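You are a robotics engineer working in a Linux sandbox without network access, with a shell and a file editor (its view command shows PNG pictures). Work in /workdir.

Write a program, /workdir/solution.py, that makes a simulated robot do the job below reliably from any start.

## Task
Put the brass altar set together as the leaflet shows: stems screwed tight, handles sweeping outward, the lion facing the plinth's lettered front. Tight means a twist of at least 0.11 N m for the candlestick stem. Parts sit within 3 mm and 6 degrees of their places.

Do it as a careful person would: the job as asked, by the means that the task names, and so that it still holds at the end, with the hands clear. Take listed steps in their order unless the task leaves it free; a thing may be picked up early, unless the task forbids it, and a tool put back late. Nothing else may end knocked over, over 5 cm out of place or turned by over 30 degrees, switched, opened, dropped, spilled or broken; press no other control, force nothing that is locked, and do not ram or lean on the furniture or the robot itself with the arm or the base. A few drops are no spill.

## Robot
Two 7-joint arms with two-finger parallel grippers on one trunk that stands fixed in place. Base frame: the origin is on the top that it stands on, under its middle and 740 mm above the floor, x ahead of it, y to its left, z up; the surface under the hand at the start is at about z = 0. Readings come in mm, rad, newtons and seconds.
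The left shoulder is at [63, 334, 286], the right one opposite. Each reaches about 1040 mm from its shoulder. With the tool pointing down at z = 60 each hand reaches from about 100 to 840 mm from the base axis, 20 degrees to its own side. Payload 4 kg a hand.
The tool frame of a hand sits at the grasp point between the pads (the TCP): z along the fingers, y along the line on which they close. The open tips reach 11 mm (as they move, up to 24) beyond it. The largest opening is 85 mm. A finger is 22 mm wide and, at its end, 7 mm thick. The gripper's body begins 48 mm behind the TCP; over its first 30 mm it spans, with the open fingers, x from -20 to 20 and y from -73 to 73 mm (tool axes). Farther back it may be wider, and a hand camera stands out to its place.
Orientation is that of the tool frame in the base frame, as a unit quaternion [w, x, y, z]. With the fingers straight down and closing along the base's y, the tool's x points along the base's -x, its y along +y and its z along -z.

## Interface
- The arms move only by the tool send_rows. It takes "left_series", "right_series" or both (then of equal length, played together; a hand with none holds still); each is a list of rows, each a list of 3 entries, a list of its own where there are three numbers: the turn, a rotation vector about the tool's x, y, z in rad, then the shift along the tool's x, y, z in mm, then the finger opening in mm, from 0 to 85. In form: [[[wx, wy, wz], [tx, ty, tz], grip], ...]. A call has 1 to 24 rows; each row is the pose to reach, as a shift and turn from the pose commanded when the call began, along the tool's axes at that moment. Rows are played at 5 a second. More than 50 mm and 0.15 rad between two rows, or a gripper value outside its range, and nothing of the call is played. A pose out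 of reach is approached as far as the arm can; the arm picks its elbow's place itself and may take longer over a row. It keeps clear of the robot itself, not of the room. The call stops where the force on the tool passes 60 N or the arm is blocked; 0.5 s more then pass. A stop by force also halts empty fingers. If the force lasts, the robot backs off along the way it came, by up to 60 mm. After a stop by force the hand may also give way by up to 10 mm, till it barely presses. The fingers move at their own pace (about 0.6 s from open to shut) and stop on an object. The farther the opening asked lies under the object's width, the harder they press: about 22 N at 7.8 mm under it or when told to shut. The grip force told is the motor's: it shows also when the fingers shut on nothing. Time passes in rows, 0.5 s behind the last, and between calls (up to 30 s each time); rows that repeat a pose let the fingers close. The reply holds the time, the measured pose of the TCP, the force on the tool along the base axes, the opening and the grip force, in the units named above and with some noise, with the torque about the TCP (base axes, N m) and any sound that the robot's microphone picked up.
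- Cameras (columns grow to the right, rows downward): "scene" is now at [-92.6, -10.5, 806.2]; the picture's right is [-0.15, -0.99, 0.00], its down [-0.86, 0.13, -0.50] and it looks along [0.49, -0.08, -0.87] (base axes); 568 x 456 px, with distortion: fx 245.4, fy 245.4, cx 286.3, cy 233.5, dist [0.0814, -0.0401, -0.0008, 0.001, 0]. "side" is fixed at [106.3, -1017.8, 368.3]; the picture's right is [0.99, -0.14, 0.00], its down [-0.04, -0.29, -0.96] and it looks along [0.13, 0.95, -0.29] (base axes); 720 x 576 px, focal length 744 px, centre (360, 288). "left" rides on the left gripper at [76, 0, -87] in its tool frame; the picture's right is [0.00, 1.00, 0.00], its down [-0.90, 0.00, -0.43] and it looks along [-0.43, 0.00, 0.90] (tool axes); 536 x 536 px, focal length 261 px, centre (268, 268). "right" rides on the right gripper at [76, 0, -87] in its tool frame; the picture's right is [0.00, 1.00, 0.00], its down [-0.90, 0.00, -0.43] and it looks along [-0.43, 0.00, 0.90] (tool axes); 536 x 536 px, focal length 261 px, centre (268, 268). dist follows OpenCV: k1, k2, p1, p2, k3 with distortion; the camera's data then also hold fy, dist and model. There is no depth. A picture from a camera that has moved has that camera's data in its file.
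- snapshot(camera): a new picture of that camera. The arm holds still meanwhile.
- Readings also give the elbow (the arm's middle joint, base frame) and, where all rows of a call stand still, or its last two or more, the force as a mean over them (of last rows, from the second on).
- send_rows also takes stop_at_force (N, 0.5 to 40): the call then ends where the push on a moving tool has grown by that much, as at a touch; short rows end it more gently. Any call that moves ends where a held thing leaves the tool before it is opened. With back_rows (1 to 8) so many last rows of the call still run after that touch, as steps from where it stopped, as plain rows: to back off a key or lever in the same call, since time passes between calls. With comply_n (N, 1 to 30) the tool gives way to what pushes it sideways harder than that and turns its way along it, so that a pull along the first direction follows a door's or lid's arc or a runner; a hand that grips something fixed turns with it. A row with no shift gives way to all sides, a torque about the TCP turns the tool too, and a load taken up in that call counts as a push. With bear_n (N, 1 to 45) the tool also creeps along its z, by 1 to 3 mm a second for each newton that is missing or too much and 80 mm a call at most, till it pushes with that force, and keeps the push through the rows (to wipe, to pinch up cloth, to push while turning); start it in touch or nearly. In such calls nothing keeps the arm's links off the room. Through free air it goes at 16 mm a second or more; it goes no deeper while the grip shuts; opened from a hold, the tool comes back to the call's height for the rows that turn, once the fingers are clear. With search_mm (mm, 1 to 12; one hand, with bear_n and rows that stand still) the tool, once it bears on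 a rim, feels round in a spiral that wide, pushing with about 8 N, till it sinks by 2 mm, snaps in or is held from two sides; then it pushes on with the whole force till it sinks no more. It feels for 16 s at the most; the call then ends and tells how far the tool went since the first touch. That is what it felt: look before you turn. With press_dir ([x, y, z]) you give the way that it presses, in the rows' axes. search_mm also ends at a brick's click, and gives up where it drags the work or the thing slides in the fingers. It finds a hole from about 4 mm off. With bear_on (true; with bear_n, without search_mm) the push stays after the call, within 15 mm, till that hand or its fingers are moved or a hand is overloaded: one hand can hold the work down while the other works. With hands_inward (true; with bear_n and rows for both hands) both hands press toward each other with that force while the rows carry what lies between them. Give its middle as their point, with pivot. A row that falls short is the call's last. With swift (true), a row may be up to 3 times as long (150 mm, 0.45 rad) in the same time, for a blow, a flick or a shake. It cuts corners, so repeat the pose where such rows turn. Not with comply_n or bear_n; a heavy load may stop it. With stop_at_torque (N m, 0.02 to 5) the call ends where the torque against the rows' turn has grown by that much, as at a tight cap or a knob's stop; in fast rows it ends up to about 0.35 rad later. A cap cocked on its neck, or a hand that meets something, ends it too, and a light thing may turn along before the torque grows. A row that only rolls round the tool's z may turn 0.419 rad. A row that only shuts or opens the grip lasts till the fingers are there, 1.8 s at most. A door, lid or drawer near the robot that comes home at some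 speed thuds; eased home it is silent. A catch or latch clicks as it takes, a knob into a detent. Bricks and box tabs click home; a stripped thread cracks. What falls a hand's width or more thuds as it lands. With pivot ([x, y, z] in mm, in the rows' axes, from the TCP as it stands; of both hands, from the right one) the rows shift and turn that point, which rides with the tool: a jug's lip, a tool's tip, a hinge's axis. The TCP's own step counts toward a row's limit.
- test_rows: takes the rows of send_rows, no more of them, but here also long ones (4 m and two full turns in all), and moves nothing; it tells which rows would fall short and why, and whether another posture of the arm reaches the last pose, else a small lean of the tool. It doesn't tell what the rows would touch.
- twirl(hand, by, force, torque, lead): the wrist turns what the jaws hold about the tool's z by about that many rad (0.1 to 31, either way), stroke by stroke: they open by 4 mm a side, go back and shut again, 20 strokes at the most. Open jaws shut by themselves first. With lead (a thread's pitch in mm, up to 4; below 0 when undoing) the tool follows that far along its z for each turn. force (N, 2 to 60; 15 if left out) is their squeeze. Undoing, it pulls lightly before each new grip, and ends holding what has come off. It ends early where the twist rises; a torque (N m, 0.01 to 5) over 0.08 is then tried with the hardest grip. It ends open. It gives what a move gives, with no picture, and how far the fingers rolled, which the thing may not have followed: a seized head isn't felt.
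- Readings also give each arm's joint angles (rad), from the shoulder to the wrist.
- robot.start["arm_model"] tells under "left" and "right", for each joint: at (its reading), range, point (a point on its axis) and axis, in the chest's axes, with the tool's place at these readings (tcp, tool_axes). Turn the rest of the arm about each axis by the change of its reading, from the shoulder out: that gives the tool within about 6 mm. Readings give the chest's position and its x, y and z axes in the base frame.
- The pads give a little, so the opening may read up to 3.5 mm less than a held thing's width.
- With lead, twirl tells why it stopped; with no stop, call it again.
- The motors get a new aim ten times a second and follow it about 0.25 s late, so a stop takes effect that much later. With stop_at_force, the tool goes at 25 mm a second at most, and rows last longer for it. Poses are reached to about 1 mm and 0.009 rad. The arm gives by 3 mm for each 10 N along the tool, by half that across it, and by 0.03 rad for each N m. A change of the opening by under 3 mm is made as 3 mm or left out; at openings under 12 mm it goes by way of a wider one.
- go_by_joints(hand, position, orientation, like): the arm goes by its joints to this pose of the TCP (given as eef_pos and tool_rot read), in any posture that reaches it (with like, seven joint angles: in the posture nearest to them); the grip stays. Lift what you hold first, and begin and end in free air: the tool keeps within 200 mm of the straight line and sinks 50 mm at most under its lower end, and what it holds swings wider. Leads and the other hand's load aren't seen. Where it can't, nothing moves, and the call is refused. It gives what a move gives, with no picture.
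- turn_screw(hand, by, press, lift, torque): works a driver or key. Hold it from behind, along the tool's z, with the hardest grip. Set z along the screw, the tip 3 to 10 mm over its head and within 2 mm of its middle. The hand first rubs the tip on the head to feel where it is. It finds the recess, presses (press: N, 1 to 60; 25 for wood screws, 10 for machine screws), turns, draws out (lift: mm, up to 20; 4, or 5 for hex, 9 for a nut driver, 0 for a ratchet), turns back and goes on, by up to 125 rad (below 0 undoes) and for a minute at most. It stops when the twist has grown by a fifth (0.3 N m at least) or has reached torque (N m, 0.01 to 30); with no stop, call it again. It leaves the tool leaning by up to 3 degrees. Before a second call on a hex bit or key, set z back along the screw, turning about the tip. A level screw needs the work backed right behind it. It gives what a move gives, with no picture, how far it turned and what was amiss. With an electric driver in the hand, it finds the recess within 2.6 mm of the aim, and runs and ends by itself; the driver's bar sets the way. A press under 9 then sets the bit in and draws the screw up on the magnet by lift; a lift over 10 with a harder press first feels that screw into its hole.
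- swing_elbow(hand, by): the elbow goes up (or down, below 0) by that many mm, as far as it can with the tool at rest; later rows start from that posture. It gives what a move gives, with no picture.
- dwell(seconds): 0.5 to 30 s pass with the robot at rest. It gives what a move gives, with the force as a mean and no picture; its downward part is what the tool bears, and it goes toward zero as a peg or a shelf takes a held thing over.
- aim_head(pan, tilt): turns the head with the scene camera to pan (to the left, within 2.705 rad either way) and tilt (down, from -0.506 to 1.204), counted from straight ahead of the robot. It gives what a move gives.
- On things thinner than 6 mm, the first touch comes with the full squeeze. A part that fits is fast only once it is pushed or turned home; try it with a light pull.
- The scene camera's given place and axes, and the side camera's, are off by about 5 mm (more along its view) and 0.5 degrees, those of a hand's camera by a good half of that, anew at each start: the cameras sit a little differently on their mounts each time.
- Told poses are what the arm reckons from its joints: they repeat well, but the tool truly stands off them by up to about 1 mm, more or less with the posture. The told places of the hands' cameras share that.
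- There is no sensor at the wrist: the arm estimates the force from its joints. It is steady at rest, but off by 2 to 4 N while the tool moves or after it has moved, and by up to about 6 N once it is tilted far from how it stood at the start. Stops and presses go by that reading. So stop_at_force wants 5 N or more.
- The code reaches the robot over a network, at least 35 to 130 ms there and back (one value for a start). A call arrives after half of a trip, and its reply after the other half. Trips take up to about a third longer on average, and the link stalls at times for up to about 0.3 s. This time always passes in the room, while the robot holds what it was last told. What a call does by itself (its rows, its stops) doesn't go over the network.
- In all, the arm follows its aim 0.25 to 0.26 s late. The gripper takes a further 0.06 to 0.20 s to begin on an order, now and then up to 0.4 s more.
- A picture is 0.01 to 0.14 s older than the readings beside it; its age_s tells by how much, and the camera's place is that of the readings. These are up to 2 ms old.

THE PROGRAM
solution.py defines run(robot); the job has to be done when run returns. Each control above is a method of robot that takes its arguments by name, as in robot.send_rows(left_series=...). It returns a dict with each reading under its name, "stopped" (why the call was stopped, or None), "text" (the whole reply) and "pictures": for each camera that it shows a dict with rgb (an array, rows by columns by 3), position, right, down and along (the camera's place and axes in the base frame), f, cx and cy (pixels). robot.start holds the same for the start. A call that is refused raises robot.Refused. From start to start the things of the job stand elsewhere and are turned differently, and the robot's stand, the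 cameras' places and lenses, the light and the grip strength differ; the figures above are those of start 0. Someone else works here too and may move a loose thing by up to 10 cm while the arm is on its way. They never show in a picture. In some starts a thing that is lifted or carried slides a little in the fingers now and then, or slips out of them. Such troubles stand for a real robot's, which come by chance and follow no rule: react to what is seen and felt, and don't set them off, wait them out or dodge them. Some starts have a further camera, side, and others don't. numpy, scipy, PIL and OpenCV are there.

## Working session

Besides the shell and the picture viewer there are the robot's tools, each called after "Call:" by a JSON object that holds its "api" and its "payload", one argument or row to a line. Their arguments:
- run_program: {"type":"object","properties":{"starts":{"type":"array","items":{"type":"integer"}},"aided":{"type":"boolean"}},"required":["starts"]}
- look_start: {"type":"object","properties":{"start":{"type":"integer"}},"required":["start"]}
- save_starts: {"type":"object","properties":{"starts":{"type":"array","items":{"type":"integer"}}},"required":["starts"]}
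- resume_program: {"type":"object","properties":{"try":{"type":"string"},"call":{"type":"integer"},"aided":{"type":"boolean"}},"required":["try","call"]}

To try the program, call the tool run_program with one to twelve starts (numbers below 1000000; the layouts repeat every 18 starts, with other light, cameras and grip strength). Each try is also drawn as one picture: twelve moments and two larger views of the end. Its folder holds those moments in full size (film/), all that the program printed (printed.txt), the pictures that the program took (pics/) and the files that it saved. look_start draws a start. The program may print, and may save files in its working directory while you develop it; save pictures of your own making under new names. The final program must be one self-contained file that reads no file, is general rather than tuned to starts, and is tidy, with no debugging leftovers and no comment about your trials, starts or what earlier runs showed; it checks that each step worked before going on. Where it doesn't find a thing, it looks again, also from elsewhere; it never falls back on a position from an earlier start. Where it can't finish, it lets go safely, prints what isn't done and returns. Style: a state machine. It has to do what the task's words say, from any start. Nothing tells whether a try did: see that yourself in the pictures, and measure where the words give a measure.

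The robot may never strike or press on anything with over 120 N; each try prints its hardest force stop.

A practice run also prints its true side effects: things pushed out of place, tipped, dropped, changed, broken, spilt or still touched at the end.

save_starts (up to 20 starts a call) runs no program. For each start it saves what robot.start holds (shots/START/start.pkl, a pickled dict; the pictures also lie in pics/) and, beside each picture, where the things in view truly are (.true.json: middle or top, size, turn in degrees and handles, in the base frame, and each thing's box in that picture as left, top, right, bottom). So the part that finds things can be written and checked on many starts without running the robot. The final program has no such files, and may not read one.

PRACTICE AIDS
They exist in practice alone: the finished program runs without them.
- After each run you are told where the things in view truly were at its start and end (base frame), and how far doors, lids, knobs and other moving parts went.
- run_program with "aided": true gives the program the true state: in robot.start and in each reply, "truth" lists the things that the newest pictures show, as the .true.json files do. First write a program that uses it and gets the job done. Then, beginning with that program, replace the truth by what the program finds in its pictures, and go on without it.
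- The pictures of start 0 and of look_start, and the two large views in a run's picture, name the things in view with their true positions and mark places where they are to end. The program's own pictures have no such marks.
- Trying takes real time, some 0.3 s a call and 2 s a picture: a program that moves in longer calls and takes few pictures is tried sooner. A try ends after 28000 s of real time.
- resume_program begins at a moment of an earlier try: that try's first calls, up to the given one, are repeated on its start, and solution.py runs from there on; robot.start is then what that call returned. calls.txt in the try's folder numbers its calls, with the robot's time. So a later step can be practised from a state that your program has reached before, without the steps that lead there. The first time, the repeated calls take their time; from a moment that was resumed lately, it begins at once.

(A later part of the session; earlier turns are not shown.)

```bash
cd /workdir; cat src/a_head.py src/b_mesh.py src/c_models.py
```

```text
"""Assemble the brass altar set: urn, handles, lion lid, stems, drip pans and sockets, in the leaflet's order.

Every part has a 3D model whose edges are fitted to the hand cameras' pictures, on the table, in the fingers and
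in its place. Grasps and paths are chosen against a model of the hands, the arms and the things on the table.
A state machine (class Assembly) takes each part through look, pick, fit and check, and starts it over when a
check fails. Lengths are in mm, angles in rad, poses are 4 x 4 matrices in the base frame.
"""
import collections
import contextlib
import functools
import itertools

import cv2
import numpy as np
from scipy.spatial import cKDTree
from scipy.spatial.transform import Rotation

UP = np.array([0.0, 0.0, 1.0])
HANDS = ("left", "right")


# ---------------------------------------------------------------- poses

def pose(position=(0, 0, 0), turn=(0, 0, 0)):
    """Pose from a position and a rotation vector or matrix."""
    T = np.eye(4)
    T[:3, :3] = turn if np.ndim(turn) == 2 else Rotation.from_rotvec(np.array(turn, float)).as_matrix()
    T[:3, 3] = position
    return T


def shift(x=0.0, y=0.0, z=0.0):
    return pose((x, y, z), np.eye(3))


def spin(x=0.0, y=0.0, z=0.0):
    return pose(turn=(x, y, z))


def about_y(angle):
    c, s = np.cos(angle), np.sin(angle)
    return np.array([[c, 0, s], [0, 1, 0], [-s, 0, c]])


def about_z(angle):
    c, s = np.cos(angle), np.sin(angle)
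    return np.array([[c, -s, 0], [s, c, 0], [0, 0, 1]])


def swing(start, end):
    """The rotation vector of the shortest turn that takes one direction to another."""
    axis = np.cross(start, end)
    return unit(axis) * np.arctan2(norm(axis), start @ end)


def lifted(T, height):
    return shift(z=height) @ T


def inverse(T):
    return np.linalg.inv(T)


def place(T, points):
    return np.asarray(points, float) @ T[:3, :3].T + T[:3, 3]


def turn_of(T):
    return Rotation.from_matrix(T[:3, :3]).as_rotvec()


def yaw_of(T):
    return np.arctan2(T[1, 0], T[0, 0])


def lean_of(T):
    """Angle between a pose's z axis and the vertical."""
    return np.arccos(np.clip(T[2, 2], -1, 1))


def norm(v):
    return np.linalg.norm(v, axis=-1)


def unit(v):
    return v / np.maximum(norm(v), 1e-12)[..., None]


def wrap(angle):
    return (angle + np.pi) % (2 * np.pi) - np.pi


def distance(A, B):
    return norm(A[:3, 3] - B[:3, 3])


# ---------------------------------------------------------------- meshes

class Solid:
    """A closed surface through a series of rings; capped at both ends unless the series is a loop."""

    def __init__(self, rings, loop=False):
        self.rings = np.asarray(rings, float)
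        count, n = self.rings.shape[:2]
        index = np.arange(count * n).reshape(count, n)
        below, above = (index, np.roll(index, -1, 0)) if loop else (index[:-1], index[1:])
        faces = [np.stack([below, np.roll(below, -1, 1), np.roll(above, -1, 1)], -1),
                 np.stack([below, np.roll(above, -1, 1), above], -1)]
        if not loop:
            faces += [np.stack([np.roll(index[0], -1), index[0], np.full(n, count * n)], -1),
                      np.stack([index[-1], np.roll(index[-1], -1), np.full(n, count * n + 1)], -1)]
        self.points = np.vstack([self.rings.reshape(-1, 3), self.rings[[0, -1]].mean(1)])
        self.faces = np.vstack([f.reshape(-1, 3) for f in faces])
        if np.linalg.det(self.points[self.faces]).sum() < 0:
            self.faces = self.faces[:, ::-1]


def lathe(profile, at=np.eye(4), sides=40, loop=False):
    """A turned solid from its (radius, height) profile."""
    a = np.arange(sides) * 2 * np.pi / sides
    return Solid([place(at, np.c_[r * np.cos(a), r * np.sin(a), np.full(sides, z)]) for r, z in profile], loop)


def block(sections, at=np.eye(4)):
    """A solid of rectangular sections, each (half length, half width, height)."""
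    return Solid([place(at, [(-x, -y, z), (x, -y, z), (x, y, z), (-x, y, z)]) for x, y, z in sections])


def egg(centre, radii, pitch=0.0, sides=14):
    a = np.linspace(0.2, np.pi - 0.2, sides // 2 + 1)
    return lathe(np.c_[np.sin(a), -np.cos(a)], pose(centre, (pitch, 0, 0)) @ np.diag([*radii, 1]), sides)


class Shape:
    """Solids joined into one rigid thing, with points along all edges and over the surface."""

    def __init__(self, *solids, spacing=1.5):
        self.solids = solids
        starts = np.cumsum([0] + [len(s.points) for s in solids])
        self.points = np.vstack([s.points for s in solids])
        self.faces = np.vstack([s.faces + start for s, start in zip(solids, starts)])
        self.corners = self.points[self.faces]
        areas = np.cross(self.corners[:, 1] - self.corners[:, 0], self.corners[:, 2] - self.corners[:, 0])
        self.normals = unit(areas)
        self.low, self.high = self.points.min(0), self.points.max(0)
        self.middle = (self.low + self.high) / 2
        self.radius = norm(self.points - self.middle).max()
        self.slabs = [s.rings[i:i + 2].reshape(-1, 3) for s in solids for i in range(len(s.rings) - 1)]

        ends = np.sort(np.stack([self.faces, np.roll(self.faces, -1, 1)], -1).reshape(-1, 2), 1)
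        order = np.lexsort(ends.T)
        ends, sides = ends[order[::2]], (order // 3).reshape(-1, 2)
        bend = (self.normals[sides[:, 0]] * self.normals[sides[:, 1]]).sum(1)
        ends, sides, bend = ends[bend < 0.99999], sides[bend < 0.99999], bend[bend < 0.99999]
        span = self.points[ends[:, 1]] - self.points[ends[:, 0]]
        counts = np.ceil(norm(span) / spacing).astype(int)
        edge = np.repeat(np.arange(len(ends)), counts)
        along = np.concatenate([(np.arange(c) + 0.5) / c for c in counts])
        self.edge_points = self.points[ends[edge, 0]] + span[edge] * along[:, None]
        self.edge_ways, self.edge_sides, self.edge_sharp = unit(span)[edge], sides[edge], bend[edge] < 0.7

        random = np.random.default_rng(0)
        weights = norm(areas)
        picks = random.choice(len(weights), int(weights.sum() / spacing ** 2 / 4) + 1, p=weights / weights.sum())
        skin = np.einsum("ij,ijk->ik", random.dirichlet((1, 1, 1), len(picks)), self.corners[picks])
        cloud = np.vstack([self.points, self.edge_points, skin])
        self.cloud = cloud[np.unique(np.round(cloud / (2.5 * spacing)), axis=0, return_index=True)[1]]


# ---------------------------------------------------------------- the hand

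TOOL_DOWN = spin(y=np.pi)
CAMERA = pose((76.3, 0, -86.8), np.array([[0, 1, 0], [-0.90283, 0, -0.43], [-0.43, 0, 0.90283]]).T)


def tip_reach(opening):
    """How far the finger tips stand beyond the TCP."""
    return np.sqrt(57.15 ** 2 - (opening / 2 - 6.2) ** 2) - 33.15


def hand_boxes(opening):
    """Boxes (pose, half sizes) in the tool frame that cover the hand; the first two are the pads."""
    def box(x0, x1, y0, y1, z0, z1):
        return shift((x0 + x1) / 2, (y0 + y1) / 2, (z0 + z1) / 2), np.abs([x1 - x0, y1 - y0, z1 - z0]) / 2

    def link(y0, z0, y1, z1, width, thickness):
        return (pose((0, (y0 + y1) / 2, (z0 + z1) / 2), (np.arctan2(y0 - y1, z1 - z0), 0, 0)),
                np.array([width, thickness, np.hypot(y1 - y0, z1 - z0) + thickness]) / 2)

    half, tip = opening / 2, tip_reach(opening)
    fingers = [(box(-11, 11, s * half, s * (half + 7), tip - 37.5, tip),
                box(-7.5, 7.5, s * (half + 7), s * (half + 13), tip - 38, tip - 6),
                link(s * (half + 7), tip - 42, s * (half + 26), tip - 51, 29, 13),
                link(s * (half + 26), tip - 51, s * (61 + opening / 14), -65 - opening / 4, 29, 13),
                link(s * (half + 7), tip - 43, s * 12.7, -78, 37, 13)) for s in (-1, 1)]
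    return [*itertools.chain(*zip(*fingers)),
            box(-16, 16, -43, 43, -100, -48), box(-38, 38, -38, 38, -190, -98), box(-46, 46, -46, 46, -355, -190),
            box(-58, -33, -16, 16, -123, -82), box(60, 98, -15, 15, -117, -82), box(30, 62, -6, 6, -128, -102),
            box(35, 82, -47, 47, -178, -128)]


def hand_screens(tool, opening, margin=1.2):
    """The fingers and the palm as things that hide what lies behind them; a little larger, but not between the pads."""
    solids = [block([(x + margin, y + margin, -z - margin), (x + margin, y + margin, z + margin)], T)
              for T, (x, y, z) in hand_boxes(opening + 2.5 * margin)[:11]]
    return [Thing("hand", tool, shape=Shape(*solids, spacing=50))]


# ---------------------------------------------------------------- the parts (front is -y, z is up when assembled)

PLINTH_TOP, FOOT_X, FOOT_TOP, LEG_CIRCLE, STAND_TOP = 22.0, 110.0, 52.0, 30.0, 20.0
PIN_LENGTH, LUG_X, LUG_TOP, URN_TOP, PLUG_LENGTH, STEM_SHOULDER, PAN_FLOOR = 8.0, 49.0, 78.0, 102.0, 6.0, 77.0, 3.0
TENON_LENGTH, STUD_LENGTH, PEG_LENGTH = 11.0, 9.0, 13.0
LEGS = [spin(z=a) @ shift(LEG_CIRCLE) for a in np.radians([-90, 30, 150])]


def foot_solid(at):
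    return lathe([(32, 22), (32, 26.7), (25, 38), (12, 48), (12, FOOT_TOP), (2.9, FOOT_TOP), (2.9, 59.5), (1.8, 61)], at)


def plinth_solids():
    rings = [lathe([(7.6, 21), (7.6, 22.5), (3.7, 22.5), (3.7, 22.05)], leg, 20) for leg in LEGS]
    return [block([(150, 55, 0), (150, 55, PLINTH_TOP)]), foot_solid(shift(-FOOT_X)), foot_solid(shift(FOOT_X)), *rings]


def urn_solids():
    body = lathe([(14, 32), (30.3, 37.6), (38.2, 47.9), (41.7, 55.5), (41.7, 68), (37.6, 73), (24, 82), (24, 98.1),
                  (26, 99), (26, URN_TOP), (19.9, URN_TOP), (19.9, 66), (14, 56), (6, 51)])
    leg = [(2.2, 0), (3.2, 1.2), (3.2, PIN_LENGTH), (7, PIN_LENGTH), (7, 12.7), (4.7, 17), (6.3, 29.8), (9.4, 40), (6.4, 46)]
    lug = [(9.8, 8.3, 62.3), (9.8, 8.3, LUG_TOP), (4.5, 4.5, LUG_TOP), (4.5, 4.5, 66)]
    return [body, *(lathe(leg, at, 16) for at in LEGS), block(lug, shift(-LUG_X)), block(lug, shift(LUG_X))]


def handle_solids(at=np.eye(4)):
    """The handle sweeps toward +x; its origin is where the tenon leaves it."""
    sections = [(8.7, 0, -7.6, 0), (3.9, 20.3, -9.8, 22.4), (6.4, 33.9, -6.4, 41.1), (12.5, 42.8, 0.8, 53.9),
                (23.5, 46.8, 14.9, 60.7)]
    blade = Solid([place(at, [(a, -5.8, b), (c, -5.8, d), (c, 5.8, d), (a, 5.8, b)]) for a, b, c, d in sections])
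    return [blade, block([(2.9, 2.9, -TENON_LENGTH), (4, 4, -9), (4, 4, 1)], at)]


def lid_solids():
    dome = lathe([(18.5, 0), (19.5, PLUG_LENGTH), (26.5, PLUG_LENGTH), (26.5, 9.2), (23.5, 14.8), (18.3, 19.4), (8.1, 23.5)])
    lion = [egg((0, 3.4, 30.4), (8.7, 10.1, 8.4)), egg((0, -1.2, 40.6), (6.7, 6.3, 9.9)),
            egg((0, -1.7, 52.1), (9.3, 6.8, 8.4)), egg((0, -6, 52.5), (7.8, 7.1, 6.6)),
            egg((0, -12.5, 50.1), (4.1, 3.1, 3.8)), egg((0, 13.5, 40.2), (3.7, 3.8, 8.7), -0.29)]
    for side in (-1, 1):
        lion += [egg((6 * side, -4.5, 60.2), (2.1, 1.2, 3.2), sides=8),
                 lathe([(2.6, 0), (2.6, 19.3)], pose((4.9 * side, -9.4, 22.4), (-0.177, 0, 0)), 8)]
    vents = [egg((19.85 * np.cos(a), 19.85 * np.sin(a), 17.2), (2.3, 2.3, 1.2), sides=8) for a in np.arange(8) * np.pi / 4]
    return [dome, *lion, *vents]


def leaflet_solids():
    """A board that leans back on two fins."""
    fins = [Solid([[(x + dx, *corner) for corner in ((-92, 0), (52, 0), (22, 210))] for dx in (-1, 1)]) for x in (-120, 120)]
    return [Solid([LEAFLET_BOARD, LEAFLET_BOARD + (0, 3, 0)]), *fins]


LEAFLET_BOARD = np.array([(-210, -96, 0), (210, -96, 0), (210, 50, 265), (-210, 50, 265)], float)
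RING_MARKS = np.vstack([place(leg, [(5.6 * np.cos(a), 5.6 * np.sin(a), PLINTH_TOP) for a in range(6)]) for leg in LEGS])
RACK_SLOTS = [shift(-40, 0, STAND_TOP), shift(25, 0, STAND_TOP)]
SLOT_MARKS = np.array([slot[:3, 3] for slot in RACK_SLOTS])
QUARTERS = [spin(z=angle) for angle in np.arange(4) * np.pi / 2]
STAND = block([(60, 22.5, 0), (60, 22.5, STAND_TOP)])
SHAPES = {
    "plinth": Shape(*plinth_solids()),
    "feet": Shape(*plinth_solids()[1:], spacing=4),
    "leaflet": Shape(*leaflet_solids(), spacing=4),
    "urn": Shape(*urn_solids()),
    "handle": Shape(*handle_solids(), spacing=1),
    "stand": Shape(STAND),
    "rack": Shape(STAND, *handle_solids(RACK_SLOTS[0]), *handle_solids(RACK_SLOTS[1])),
    "lid": Shape(*lid_solids()),
    "stem": Shape(lathe([(3.1, 10), (3.1, 0), (14, 0), (14, 11.1), (8, 15.2), (7.2, 21.3), (13.5, 30.4), (13.5, 44.3),
                         (7, 54.5), (6, 66.4), (10.9, 72.6), (10.9, STEM_SHOULDER), (3.9, STEM_SHOULDER), (3.9, 87.5),
                         (2.4, 90)]), spacing=1),
    "pan": Shape(lathe([(4.35, 0), (10, 0), (27, 4.4), (27, 12.6), (24.5, 12.6), (24.5, 4.8), (4.35, PAN_FLOOR)],
                       loop=True)),
    "socket": Shape(lathe([(4.3, 10), (4.3, 0), (10.3, 0), (10.3, 3.3), (9.5, 6.7), (11.3, 13.3), (11.3, 27.2), (13.4, 30.6),
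                           (13.4, 31), (11.8, 31), (9.4, 15)]), spacing=1),
}
ROUND = ("stem", "pan", "socket")
```

```bash
cd /workdir; cat src/d_vision.py
```

```text
# ---------------------------------------------------------------- pictures and edge fitting

class Thing:
    """A shape at a pose. If it has a base (what it sits in or on, or is held by), it moves with that."""

    def __init__(self, kind, T, base=None, shape=None):
        self.kind, self.shape = kind, shape or SHAPES[kind]
        self.put(T, base)

    def put(self, T, base=None):
        self.base, self.T = base, T

    @property
    def T(self):
        return self.local if self.base is None else self.base.T @ self.local

    @T.setter
    def T(self, T):
        self.local = T if self.base is None else inverse(self.base.T) @ T

    @property
    def bases(self):
        return [] if self.base is None else [self.base, *self.base.bases]

    @property
    def middle(self):
        return place(self.T, self.shape.middle)

    @property
    def bottom(self):
        return place(self.T, self.shape.points)[:, 2].min()

    @property
    def level(self):
        """Whether it stands on the table, upright or on its head."""
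        return abs(self.T[2, 2]) > 0.997 and abs(self.bottom) < 4


def besides(things, thing):
    return [other for other in things if other is not thing]


def brass_parts(things):
    """Those of the things that are of brass; of the plinth, its feet."""
    return [Thing("feet", thing.T) if thing.kind == "plinth" else thing
            for thing in things if thing.kind not in ("leaflet", "stand")]


def camera_pose(picture):
    axes = np.array([picture["right"], picture["down"], picture["along"]], float).T
    return pose(picture["position"], Rotation.from_matrix(axes).as_matrix())


class View:
    """One picture, with the pose of its camera (x right, y down, z along the view)."""

    def __init__(self, picture, mount=None, screens=()):
        rgb = np.ascontiguousarray(picture["rgb"][..., :3])
        self.f, self.centre = picture["f"], np.array([picture["cx"], picture["cy"]]) - 0.5
        if picture.get("dist") is not None:
            K = np.array([[self.f, 0, self.centre[0]], [0, picture.get("fy", self.f), self.centre[1]], [0, 0, 1]])
            rgb = cv2.undistort(rgb, K, np.array(picture["dist"], float), None, K * [1, self.f / K[1, 1], 1] ** np.eye(3))
        self.told = camera_pose(picture)
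        self.mount = np.eye(4) if mount is None else mount
        self.screens = list(screens)
        self.size = np.array(rgb.shape[1::-1])
        self.colour = rgb.astype(np.float32) / self.white(rgb)
        red, green, blue = cv2.split(cv2.GaussianBlur(self.colour, (0, 0), 0.7))
        self.yellow = (green - blue) / (red + green + blue + 0.06)
        self.redness = (red - green) / (red + green + blue + 0.06)
        self.screened = self.silhouette(self.screens)
        self.yellowish = (self.yellow > 0.075) & (self.redness < 0.09 + 0.9 * self.yellow) & ~self.screened

    @staticmethod
    def white(rgb):
        """The colour of the table's top: the usual one among the bright and nearly grey pixels."""
        pixels = rgb[::4, ::4].reshape(-1, 3).astype(np.float32)
        grey = pixels[np.ptp(pixels, axis=1) < 0.22 * pixels.max(1) + 1]
        if len(grey) < 50:
            return np.float32([170, 170, 170])
        level = grey.sum(1)
        return np.maximum(np.median(grey[level >= 0.75 * np.percentile(level, 97)], axis=0), 40)

    @property
    def T(self):
        return self.told @ self.mount

    def project(self, points):
        """Pixels and depths of points."""
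        local = place(inverse(self.T), points)
        return self.f * local[..., :2] / np.maximum(local[..., 2:], 1.0) + self.centre, local[..., 2]

    def inside(self, pixels, border=0):
        return ((pixels >= border) & (pixels <= self.size - 1 - border)).all(-1)

    def ground(self, pixels, height):
        """Where the rays through pixels meet a level plane."""
        local = (np.asarray(pixels, float) - self.centre) / self.f
        rays = np.concatenate([local, np.ones_like(local[..., :1])], -1) @ self.T[:3, :3].T
        return self.T[:3, 3] + rays * (height - self.T[2, 3]) / np.minimum(rays[..., 2:], -1e-3)

    def silhouette(self, things, corner=(0, 0), size=None):
        """Mask of things in the picture, or in a window of it."""
        mask = np.zeros(tuple(self.size if size is None else size)[::-1], np.uint8)
        for thing in things:
            slabs = thing.shape.slabs
            pixels, depth = self.project(place(thing.T, np.vstack(slabs)))
            pixels = np.clip((pixels - corner) * 8, -8e4, 8e4).round().astype(np.int32)
            start = 0
            for slab in slabs:
                span = slice(start, start + len(slab))
                start += len(slab)
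                if depth[span].max() > 10:
                    cv2.fillConvexPoly(mask, cv2.convexHull(pixels[span]), 1, cv2.LINE_8, 3)
        return mask.astype(bool)

    def brass(self, things):
        """Mask of what is yellow enough for brass; over the wooden stand, if it is among the things, more is asked."""
        wood = grown(self.silhouette(thing for thing in things if thing.kind == "stand"), 3)
        return self.yellowish & (~wood | (self.yellow > 0.12))

    def hidden(self, points, things):
        """Which points lie behind any of the things."""
        eye = self.T[:3, 3]
        rays = points - eye
        lengths = norm(rays)
        hidden = np.zeros(len(points), bool)
        for thing in things:
            to_middle = thing.middle - eye
            near = np.flatnonzero(~hidden & (norm(np.cross(rays, to_middle)) < thing.shape.radius * lengths))
            if not len(near):
                continue
            back = inverse(thing.T)
            corners = thing.shape.corners - place(back, eye)
            offsets = (thing.shape.normals * corners[:, 0]).sum(1)
            corners, normals, offsets = corners[offsets < 0], thing.shape.normals[offsets < 0], offsets[offsets < 0]
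            ways = (unit(rays[near]) @ thing.T[:3, :3]).astype(np.float32)
            within = np.ones((len(near), len(corners)), bool)
            for i in range(3):
                within &= ways @ np.cross(corners[:, i], corners[:, i - 1]).T.astype(np.float32) >= 0
            ray, face = np.nonzero(within)
            reach = offsets[face] / np.minimum((ways[ray] * normals[face]).sum(1), -1e-9)
            hidden[near[ray[reach < lengths[near[ray]] - 1.0]]] = True
        return hidden

    def edges(self, thing, others=(), gap=2.5):
        """Indices of a thing's edge points that show in this picture, about gap pixels apart."""
        shape = thing.shape
        eye = place(inverse(thing.T), self.T[:3, 3])
        front = ((eye - shape.corners[:, 0]) * shape.normals).sum(1) > 0
        facing = front[shape.edge_sides].sum(1)
        index = np.flatnonzero((facing == 1) | ((facing == 2) & shape.edge_sharp))
        points = place(thing.T, shape.edge_points[index])
        pixels, depth = self.project(points)
        across = norm(np.cross(unit(shape.edge_points[index] - eye), shape.edge_ways[index]))
        keep = np.flatnonzero(self.inside(pixels, 4) & (depth > 25) & (across > 0.25))
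        keep = keep[np.unique(np.round(pixels[keep] / gap) @ [1, 4096], return_index=True)[1]]
        return index[keep[~self.hidden(points[keep], [thing, *others, *self.screens])]]

    def match(self, thing, index, reach, masks=None):
        """Look across each edge point for an edge in the picture, up to reach pixels away.

        With masks (of the thing, and of other brass), only the outline counts, and only where yellow ends.
        Gives the points, how far off the edges lie (pixels), how that changes as a point moves, a weight,
        and the edges' normals in the picture.
        """
        points = place(thing.T, thing.shape.edge_points[index])
        pixels, depth = self.project(points)
        ways = unit(self.project(points + 0.1 * thing.shape.edge_ways[index] @ thing.T[:3, :3].T)[0] - pixels)
        normals = ways[:, ::-1] * [1, -1]
        steps = np.arange(-reach - 1.5, reach + 1.6, 0.5)

        def across(image, offsets):
            grids = [(pixels + side * ways)[:, None] + offsets[:, None] * normals[:, None] for side in (-1, 0, 1)]
            return sum(cv2.remap(image, grid.astype(np.float32), None, cv2.INTER_CUBIC,
                                 borderMode=cv2.BORDER_REPLICATE) for grid in grids) / 3

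        if masks is None:
            profile = across(self.colour, steps)
            slope, faint = norm(profile[:, 2:] - profile[:, :-2]), 0.05
        else:
            own, other = (across(mask, np.array([-2.0, 2.0])) > 0.5 for mask in masks)
            outward = (own[:, 0].astype(int) - own[:, 1]) * ~(other & ~own).any(1)
            profile = across(self.yellow, steps) * outward[:, None]
            slope, faint = np.maximum(profile[:, :-2] - profile[:, 2:], 0), 0.015
        slope = (slope[:, :-2] + 2 * slope[:, 1:-1] + slope[:, 2:]) / 4
        before, here, after, steps = slope[:, :-2], slope[:, 1:-1], slope[:, 2:], steps[3:-3]
        merit = ((here >= before) & (here > after)) * here / (here + 1.6 * faint) * np.exp(-(steps / reach) ** 2)
        rows, best = np.arange(len(index)), merit.argmax(1)
        before, here, after = before[rows, best], here[rows, best], after[rows, best]
        misses = steps[best] + 0.25 * (before - after) / np.minimum(before - 2 * here + after, -1e-6)
        weights = np.where(merit[rows, best] > 0, here ** 2 / (here ** 2 + faint ** 2), 0)
        towards = (normals * (pixels - self.centre)).sum(1, keepdims=True)
        slopes = np.hstack([normals * self.f, -towards]) / depth[:, None] @ self.T[:3, :3].T
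        return points, np.where(weights > 0, misses, reach), slopes, weights, normals

    def contrast(self, thing, others=()):
        """How much more brass a thing's silhouette is than the band around it, and how much of it is in view."""
        centre, depth = self.project(thing.middle)
        reach = 1.5 * thing.shape.radius * self.f / max(depth, 30) + 6
        corner, end = np.clip([centre - reach, centre + reach], 0, self.size).astype(int)
        if (end - corner).min() < 4:
            return 0.0, 0.0
        window = np.s_[corner[1]:end[1], corner[0]:end[0]]
        mask = self.silhouette([thing], corner, end - corner)
        seen = ~self.screened[window] & ~grown(self.silhouette(brass_parts(others), corner, end - corner), 1)
        inner, band = ~grown(~mask, 1) & seen, grown(mask, 4) & ~grown(mask, 1) & seen
        if min(inner.sum(), band.sum()) < 12:
            return 0.0, 0.0
        brass = self.brass(others)[window]
        return brass[inner].mean() - brass[band].mean(), np.sqrt(inner.sum()) * seen[mask].mean()


def grown(mask, pixels):
    disc = cv2.getStructuringElement(cv2.MORPH_ELLIPSE, (2 * pixels + 1,) * 2)
    return cv2.dilate(mask.astype(np.uint8), disc).astype(bool)


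# How far a thing is expected to turn about three axes and to shift along them, and the reaches of a fit's rounds.
FIXED = (1e-4,) * 6
ON_TABLE = (1e-4, 1e-4, 0.5, 20, 20, 0.4)
TUMBLED = (0.06, 0.06, 0.5, 20, 20, 2)
LEANING = (0.25, 0.25, 0.5, 20, 20, 12)
IN_PLACE = (0.004, 0.004, 0.006, 0.3, 0.3, 0.2)
NUDGED = (1e-4, 1e-4, 0.01, 1.5, 1.5, 0.4)
TURNED = (0.004, 0.004, 0.1, 0.3, 0.3, 0.2)
ASKEW = (0.06, 0.06, 0.06, 2, 2, 2)
COCKED = (0.15, 0.15, 0.1, 4, 4, 3)
IN_FINGERS = (0.01, 0.015, 0.02, 0.25, 0.3, 0.35)
SHAKEN = (0.025, 0.05, 0.025, 0.6, 0.35, 1.5)
COARSE, MEDIUM, FINE = (12, 8, 5, 3, 2, 1.5, 1.5), (5, 3, 2, 1.5, 1.5), (3, 2, 1.5, 1.5)


def fit(thing, views, freedom=ON_TABLE, reaches=FINE, others=(), axes=np.eye(3), mount=None):
    """Move a thing until its edges lie on the pictures' edges; gives the share of its edges that then match.

    The others hide parts of it, and those that ride on it count with it. With mount, the correction to the pose
    of the views' camera is adjusted too, in place. Edges of all directions weigh alike in the share.
    """
    stiffness = np.diag(np.array([*freedom, 0.008, 0.008, 0.008, 4, 4, 4][:6 if mount is None else 12]) ** -2.0)
    if thing.kind in ROUND:
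        stiffness[:3, :3] += 1e4 * np.outer(thing.T[:3, 2] @ axes, thing.T[:3, 2] @ axes)
    moved = np.zeros(len(stiffness))
    everything = [thing, *besides(others, thing)]
    group = [other for other in everything if other is thing or thing in other.bases]
    for count, reach in enumerate(reaches):
        if count == 0 or reaches[count - 1] >= 3:
            shown = [(view, member, view.edges(member, besides(everything, member))) for view in views for member in group]
            shown = [entry for entry in shown if len(entry[2]) >= 8]
            if not shown:
                return 0.0
        centre, matches = thing.middle, []
        for view, member, index in shown:
            masks = None
            if reach > 3 and member.kind != "plinth":
                masks = [view.silhouette(things).astype(np.float32)
                         for things in ([member], brass_parts(besides(everything, member)))]
            points, miss, slopes, weight, normal = view.match(member, index, reach, masks)
            row = [np.cross(points - centre, slopes) @ axes, slopes @ axes]
            if mount is not None:
                camera = view.T
                row += [-np.cross(points - camera[:3, 3], slopes) @ camera[:3, :3], -slopes @ camera[:3, :3]]
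            matches.append((np.hstack(row), miss, weight, normal))
        rows, misses, weights, normals = map(np.concatenate, zip(*matches))
        step = np.zeros(len(moved))
        for scale in (0.7, 0.4, 0.25):
            trust = weights / (1 + ((misses - rows @ step) / (scale * reach)) ** 2) ** 2 / max(1, reach / 2) ** 2
            weighted = rows.T * trust
            step = np.linalg.solve(weighted @ rows + stiffness, weighted @ misses - stiffness @ moved)
        moved += step
        thing.T = pose(centre + axes @ step[3:6], axes @ step[:3]) @ pose(-centre) @ thing.T
        if mount is not None:
            mount[:] = mount @ pose(step[9:], step[6:9])
    hits = (np.abs(misses - rows @ step) < 0.8) * np.minimum(1, 2 * weights)
    return np.sqrt(max(0.0, np.linalg.det(normals.T * hits @ normals)) / np.linalg.det(normals.T @ normals + np.eye(2)))


def nearest_views(thing, views, count=5):
    views = [view for view in views if view.inside(view.project(thing.middle)[0], 6)]
    return sorted(views, key=lambda view: norm(view.T[:3, 3] - thing.middle))[:count]


def contrast(thing, views, others):
    """How much more brass than its surroundings a thing is in the pictures; high if they can't tell."""
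    contrasts = [view.contrast(thing, besides(others, thing)) for view in nearest_views(thing, views)]
    values, weights = np.transpose([*contrasts, (0.7, 2.0)])
    return max(0.0, np.average(values, weights=weights))


def evidence(thing, views, others=(), freedom=None):
    """Fit a guess and tell how well the pictures bear it out, from 0 to 1. Unusual poses count a little less."""
    freedom = freedom or (ON_TABLE if thing.level else TUMBLED)
    share = fit(thing, nearest_views(thing, views), freedom, COARSE, others)
    oddness = (ON_TABLE, TUMBLED, LEANING).index(freedom) + (thing.T[2, 2] < -0.9) + max(0.0, -thing.bottom - 4)
    return np.sqrt(share) * contrast(thing, views, others) - 0.04 * oddness


def propped(score, thing, views, others):
    """A fitted guess's score and the guess, or better ones if it is taken to lean on something."""
    loose = Thing(thing.kind, thing.T)
    freedom = LEANING if len(nearest_views(thing, views)) > 1 else TUMBLED
    return max((score + 0.03, thing), (evidence(loose, views, others, freedom), loose), key=lambda entry: entry[0])


# ---------------------------------------------------------------- finding things

def resting(kind, T):
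    """A pose turned as T, in which a part touches the table and has its middle over the origin."""
    shape, T = SHAPES[kind], pose(turn=T[:3, :3])
    return pose(-place(T, shape.middle) * [1, 1, 0] - place(T, shape.points)[:, 2].min() * UP) @ T


def rests(kind, tilts, bearings=(0,)):
    """Poses on the table of a part that is tipped over by the tilts toward the bearings (degrees)."""
    return [resting(kind, spin(y=tilt) @ spin(z=-bearing)) for tilt in np.radians(tilts) for bearing in np.radians(bearings)]


LAID_OUT = {kind: rests(kind, (0, 91) if kind == "stem" else (0,))
            for kind in ("urn", "lid", "stem", "pan", "socket", "rack", "stand")}
FALLEN = {
    "urn": rests("urn", (90, 70, 114), (90, 270, 50, 130, 230, 310)) + rests("urn", (140,), (40, 140, 220, 320))
    + rests("urn", (180,)),
    "handle": rests("handle", (90,), (90, 270)) + rests("handle", (72,)) + rests("handle", (100,), (180,)),
    "lid": rests("lid", (108,), range(0, 360, 45)),
    "stem": rests("stem", (91,)),
    "pan": rests("pan", (180,)),
    "socket": rests("socket", (86, 180)),
}
FLOORS = {"plinth": PLINTH_TOP, "stand": STAND_TOP}
ANYHOW = {kind: LAID_OUT.get(kind, [])[:1] + poses for kind, poses in FALLEN.items()}


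def yaw_choices(kind, T, count):
    return [0.0] if kind in ROUND and abs(T[2, 2]) > 0.99 else np.arange(count) * 2 * np.pi / count


def floors(spot, known):
    """The heights that something near a spot may rest at."""
    return [0, *(FLOORS[thing.kind] for thing in known if thing.kind in FLOORS
                 and (np.abs(place(inverse(thing.T), spot)[:2]) < thing.shape.high[:2] + 20).all())]


def guesses(view, poses, known):
    """Things whose silhouettes are like the brass patches that the known things don't account for.

    poses gives, for each kind that is sought, the ways in which it may rest.
    """
    explained = grown(view.silhouette(brass_parts(known)), 2)
    mask = cv2.morphologyEx(view.brass(known).astype(np.uint8), cv2.MORPH_CLOSE, np.ones((3, 3), np.uint8)) & ~explained
    _, labels, boxes, centres = cv2.connectedComponentsWithStats(mask.astype(np.uint8))
    blind = view.screened | explained
    found = []
    for label, (area, centre) in enumerate(zip(boxes[1:, 4], centres[1:]), 1):
        spot = view.ground(centre, 20)
        scale = view.f / max(view.project(spot)[1], 1)
        if not (150 < area / scale ** 2 < 16000 and area > 25 and on_table(spot) and norm(spot - view.T[:3, 3]) < 650):
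            continue
        corner = np.maximum(centre - 110 * scale, 0).astype(int)
        end = np.minimum(centre + 110 * scale, view.size).astype(int)
        window = np.s_[corner[1]:end[1], corner[0]:end[0]]
        patch, seen = labels[window] == label, ~blind[window]

        def likeness(kind, T):
            height = place(T, SHAPES[kind].middle)[2]
            thing = Thing(kind, pose(view.ground(centre, height) * [1, 1, 0]) @ T)
            drawn = view.silhouette([thing], corner, end - corner)
            moments = cv2.moments((drawn & seen).astype(np.uint8))
            if not moments["m00"]:
                return 0.0, thing
            middle = np.array([moments["m10"], moments["m01"]]) / moments["m00"] + corner
            thing.T = pose(view.ground(centre, height) - view.ground(middle, height)) @ thing.T
            drawn = np.roll(drawn, np.round(centre - middle).astype(int), (1, 0)) & seen
            return np.count_nonzero(drawn & patch) / np.count_nonzero(drawn | patch), thing

        ranked = []
        for kind, floor in itertools.product(poses, floors(spot, known)):
            for rest in poses[kind] if 0.25 < area / scale ** 2 / SHAPES[kind].radius ** 2 < 4.5 else ():
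                tries = sorted(((*likeness(kind, pose((0, 0, floor), (0, 0, yaw)) @ rest), yaw)
                                for yaw in yaw_choices(kind, rest, 24)), key=lambda entry: -entry[0])
                ranked += tries[:1] + [entry for entry in tries if abs(wrap(entry[2] - tries[0][2])) > 1.5][:1]
        ranked.sort(key=lambda entry: -entry[0])
        found += [thing for value, thing, _ in ranked[:4] if value > max(0.5, ranked[0][0] - 0.15)]
    return found


def alike(a, b, reach):
    """Whether two things are the same kind in nearly the same pose."""
    between = inverse(a.T) @ b.T
    angle = lean_of(between) if a.kind in ROUND else norm(turn_of(between))
    return a.kind == b.kind and norm(a.middle - b.middle) < reach and angle < 0.2


def overlap(a, b):
    """Whether either thing's middle lies within the other's box."""
    return any((np.abs(place(inverse(q.T), p.middle) - q.shape.middle) < (q.shape.high - q.shape.low) / 2 + 3).all()
               or norm((p.middle - q.middle)[:2]) < 15 for p, q in ((a, b), (b, a)))


def lookalikes(thing):
    """The poses of a thing that are easily taken for its own, beginning with that."""
    centre = pose(thing.middle)
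    turns = [spin(z=yaw) for yaw in yaw_choices(thing.kind, thing.T, 8 if thing.kind == "lid" and thing.T[2, 2] > 0.9 else 2)]
    if thing.kind in ("pan", "socket") and len(turns) == 1:
        turns.append(spin(y=np.pi))
    return [centre @ turn @ inverse(centre) @ thing.T for turn in turns]


def settle(thing, views, others, lead=0.0):
    """Give a thing the lookalike pose that the pictures bear out best, if by a lead; it may also lie aslant."""
    tries = [Thing(thing.kind, T) for T in lookalikes(thing)]
    scores = [evidence(guess, views, besides(others, thing)) for guess in tries]
    best = np.argmax(scores) if max(scores) > scores[0] + lead else 0
    thing.T = propped(scores[best], tries[best], views, besides(others, thing))[1].T


def detect(views, wanted, known, poses, least=0.4):
    """The wanted kinds of things (each as often as it is listed) that the pictures show besides the known ones."""
    tried, rated = [], []
    for view in views if wanted else ():
        for thing in guesses(view, {kind: poses[kind] for kind in poses if kind in wanted}, known):
            if not any(alike(thing, other, 5) for other in tried):
                tried += [Thing(thing.kind, thing.T), thing]
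                score = evidence(thing, views, known)
                rated.append(propped(score, thing, views, known) if poses is ANYHOW and score < 0.7 else (score, thing))
    found, wanted = [], list(wanted)
    for score, thing in sorted(rated, key=lambda entry: -entry[0]):
        if score > least and thing.kind in wanted and not any(overlap(thing, other) for other in found):
            found.append(thing)
            wanted.remove(thing.kind)
    for thing in found:
        settle(thing, views, [*known, *found])
    return found


def facing(T, views, marks, shade):
    """Of a pose and its half turn, the one whose marks show more of a shade (an image, given a view)."""
    def amount(T):
        values = [0.0]
        for view in views:
            pixels = view.project(place(T, marks))[0]
            x, y = pixels[view.inside(pixels)].round().astype(int).T
            values += list(shade(view)[y, x][~view.screened[y, x]])
        return np.mean(values)

    return max(T, T @ spin(z=np.pi), key=amount)


def detect_plinth(views, before, riders):
    """The plinth's pose, from its dark red top. Its three brass rings tell its front, unless it is known from before."""
    tried, rated = [], []
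    for view in views:
        red = (view.redness > 0.08) & (view.yellow < 0.05) & (view.colour[..., 0] < 0.9) & ~view.screened
        red = cv2.morphologyEx(red.astype(np.uint8), cv2.MORPH_OPEN, np.ones((2, 2), np.uint8))
        red = cv2.morphologyEx(red, cv2.MORPH_CLOSE, np.ones((9, 9), np.uint8))
        for outline in cv2.findContours(red, cv2.RETR_EXTERNAL, cv2.CHAIN_APPROX_SIMPLE)[0]:
            points = view.ground(outline[:, 0], 0.7 * PLINTH_TOP)[:, :2].astype(np.float32)
            centre, sides, degrees = cv2.minAreaRect(points)
            if not (on_table(centre) and 270 < max(sides) < 345 and 85 < min(sides) < 150):
                continue
            start = pose((*centre, 0), (0, 0, np.radians(degrees) + np.pi / 2 * (sides[1] > sides[0])))
            if before and start[:3, 0] @ before.T[:3, 0] < 0:
                start = start @ spin(z=np.pi)
            plinth = Thing("plinth", start)
            if not any(alike(plinth, other, 8) for other in tried):
                parts = [Thing(part.kind, start @ inverse(before.T) @ part.T, plinth) for part in riders]
                rated.append((fit(plinth, views, reaches=COARSE, others=parts), plinth.T))
                tried += [Thing("plinth", start), plinth]
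    share, T = max(rated, key=lambda entry: entry[0], default=(0, None))
    if share < 0.3:
        return None
    return T if before else facing(T, views, RING_MARKS, lambda view: view.yellow)


def empty_slots(T, things):
    """The poses of the slots in a stand at T that hold none of the things."""
    return [T @ slot for slot in RACK_SLOTS if all(distance(T @ slot, thing.T) > 10 for thing in things)]


def detect_handles(stand, views, others, flips):
    """More handles that stand in the stand's slots. The best one settles by which of the flips the stand is turned."""
    def rate(slot, freedom, reaches):
        handles = [Thing("handle", slot @ turn) for turn in QUARTERS]
        return max(((fit(handle, nearest_views(handle, views), freedom, reaches, others), handle) for handle in handles),
                   key=lambda entry: entry[0])

    rated = []
    for flip in flips:
        for slot in empty_slots(stand.T @ spin(z=flip), others):
            share, handle = rate(slot, IN_PLACE, FINE)
            share, handle = (share, handle) if share > 0.55 else rate(lifted(slot, 3), COCKED, COARSE)
            if share > 0.55 and contrast(handle, views, others) > 0.5:
                rated.append((share, flip, handle))
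    rated.sort(key=lambda entry: -entry[0])
    if rated:
        stand.T = stand.T @ spin(z=rated[0][1])
    return [Thing("handle", handle.T, stand if lean_of(handle.T) < 0.05 else None)
            for _, flip, handle in rated if flip == rated[0][1]]


def detect_seated(seat, views, others):
    """The part that the pictures show in a seat, at home or askew; None if they show none."""
    home = Thing(seat.kind, seat.T)
    share = fit(home, views, TURNED if seat.kind == "lid" else IN_PLACE, FINE + FINE, others)
    tries = [Thing(seat.kind, lifted(seat.T, height * seat.depth)) for height in (0, 0.5, 1)]
    shares = [fit(guess, views, ASKEW, MEDIUM, others) for guess in tries]
    part, share = (tries[np.argmax(shares)], max(shares)) if max(shares) > share + 0.1 else (home, share)
    return part if share > 0.42 and share * contrast(part, views, others) > 0.3 else None


def detect_load(part, contact, view, others):
    """Fit a held part to its hand's picture; the pads may have squared it, or it may have slid down or swung in them.

    The farther it is to have moved, the plainer that must show. Tells how well the picture bears it out.
    """
    def attempt(T, freedom, reaches):
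        guess = Thing(part.kind, T)
        score = fit(guess, [view], freedom, reaches, others, part.base.T[:3, :3])
        score *= min(1.0, 0.3 + contrast(guess, [view], others))
        moved = norm(place(guess.T, corners) - place(start, corners)).max()
        return score - (T is not start) * min(0.22, 0.06 + 0.012 * moved), score, guess.T

    def best(attempts, count=1):
        return sorted(attempts, key=lambda entry: -entry[0])[:count]

    start, corners = part.T, [part.shape.low, part.shape.high]
    pivot = pose(place(start, contact), part.base.T[:3, :3])
    slid = [lifted(start, -drop) for drop in range(2, 42, 2)]
    swung = [pivot @ spin(y=angle) @ inverse(pivot) @ start for angle in np.arange(-1.2, 1.21, 0.06)]
    squared = [pivot @ spin(x, 0, z) @ inverse(pivot) @ start for x, z in itertools.product((-0.09, 0, 0.09), repeat=2)]
    attempts = [attempt(start, IN_FINGERS, FINE)]
    for poses in (squared, slid, swung):
        if best(attempts)[0][1] < 0.72:
            likely = best((attempt(T, IN_FINGERS, (3,)) for T in poses), 4)
            attempts += [attempt(T, SHAKEN, MEDIUM) for *_, T in likely]
    _, score, part.T = best(attempts)[0]
    return score


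def detect_leaflets(view):
    """The leaflets that stand along the far side of the work, from their outlines in the head's picture."""
    grey = cv2.GaussianBlur(np.log(view.colour + 0.1), (0, 0), 0.9)
    slopes = np.stack([cv2.Sobel(grey, cv2.CV_32F, *order) / 8 for order in ((1, 0), (0, 1))], -1)
    bearings = np.arange(12) * np.pi / 12
    strength = norm(np.moveaxis(slopes @ [np.cos(bearings), np.sin(bearings)], 2, -1))
    strength = np.maximum(strength - np.roll(strength, 6, -1), 0)
    strength = strength / (strength + 0.02)
    spots = np.stack(np.meshgrid(np.arange(440, 680, 5), np.arange(-900, 900, 5), [0]), -1).reshape(-1, 3)
    best, yaws = np.zeros(len(spots)), np.zeros(len(spots))
    for yaw in np.add.outer([-np.pi / 2, np.pi / 2], np.arange(-0.27, 0.28, 0.03)).ravel():
        corners = view.project(spots[:, None] + place(spin(z=yaw), LEAFLET_BOARD))[0].astype(np.float32)
        sides = np.roll(corners, -1, 1) - corners
        across = np.round(np.arctan2(sides[..., 0], -sides[..., 1]) * 12 / np.pi).astype(int) % 12
        pixels = np.round(corners + np.linspace(0.03, 0.97, 14)[:, None, None, None] * sides).astype(int)
        x, y = np.moveaxis(np.clip(pixels, 0, view.size - 1), -1, 0)
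        score = np.sqrt((strength[y, x, across] * view.inside(pixels)).mean(0)).mean(1) ** 2
        best, yaws = np.maximum(score, best), np.where(score > best, yaw, yaws)
    leaflets = []
    for _ in range(3):
        i = best.argmax()
        if best[i] > 0.42:
            leaflets.append(Thing("leaflet", pose(spots[i], (0, 0, yaws[i]))))
        best[np.abs(spots[:, 1] - spots[i, 1]) < 400] = 0
    return leaflets


def on_table(point):
    return 0 < point[0] < 620 and abs(point[1]) < 800
```

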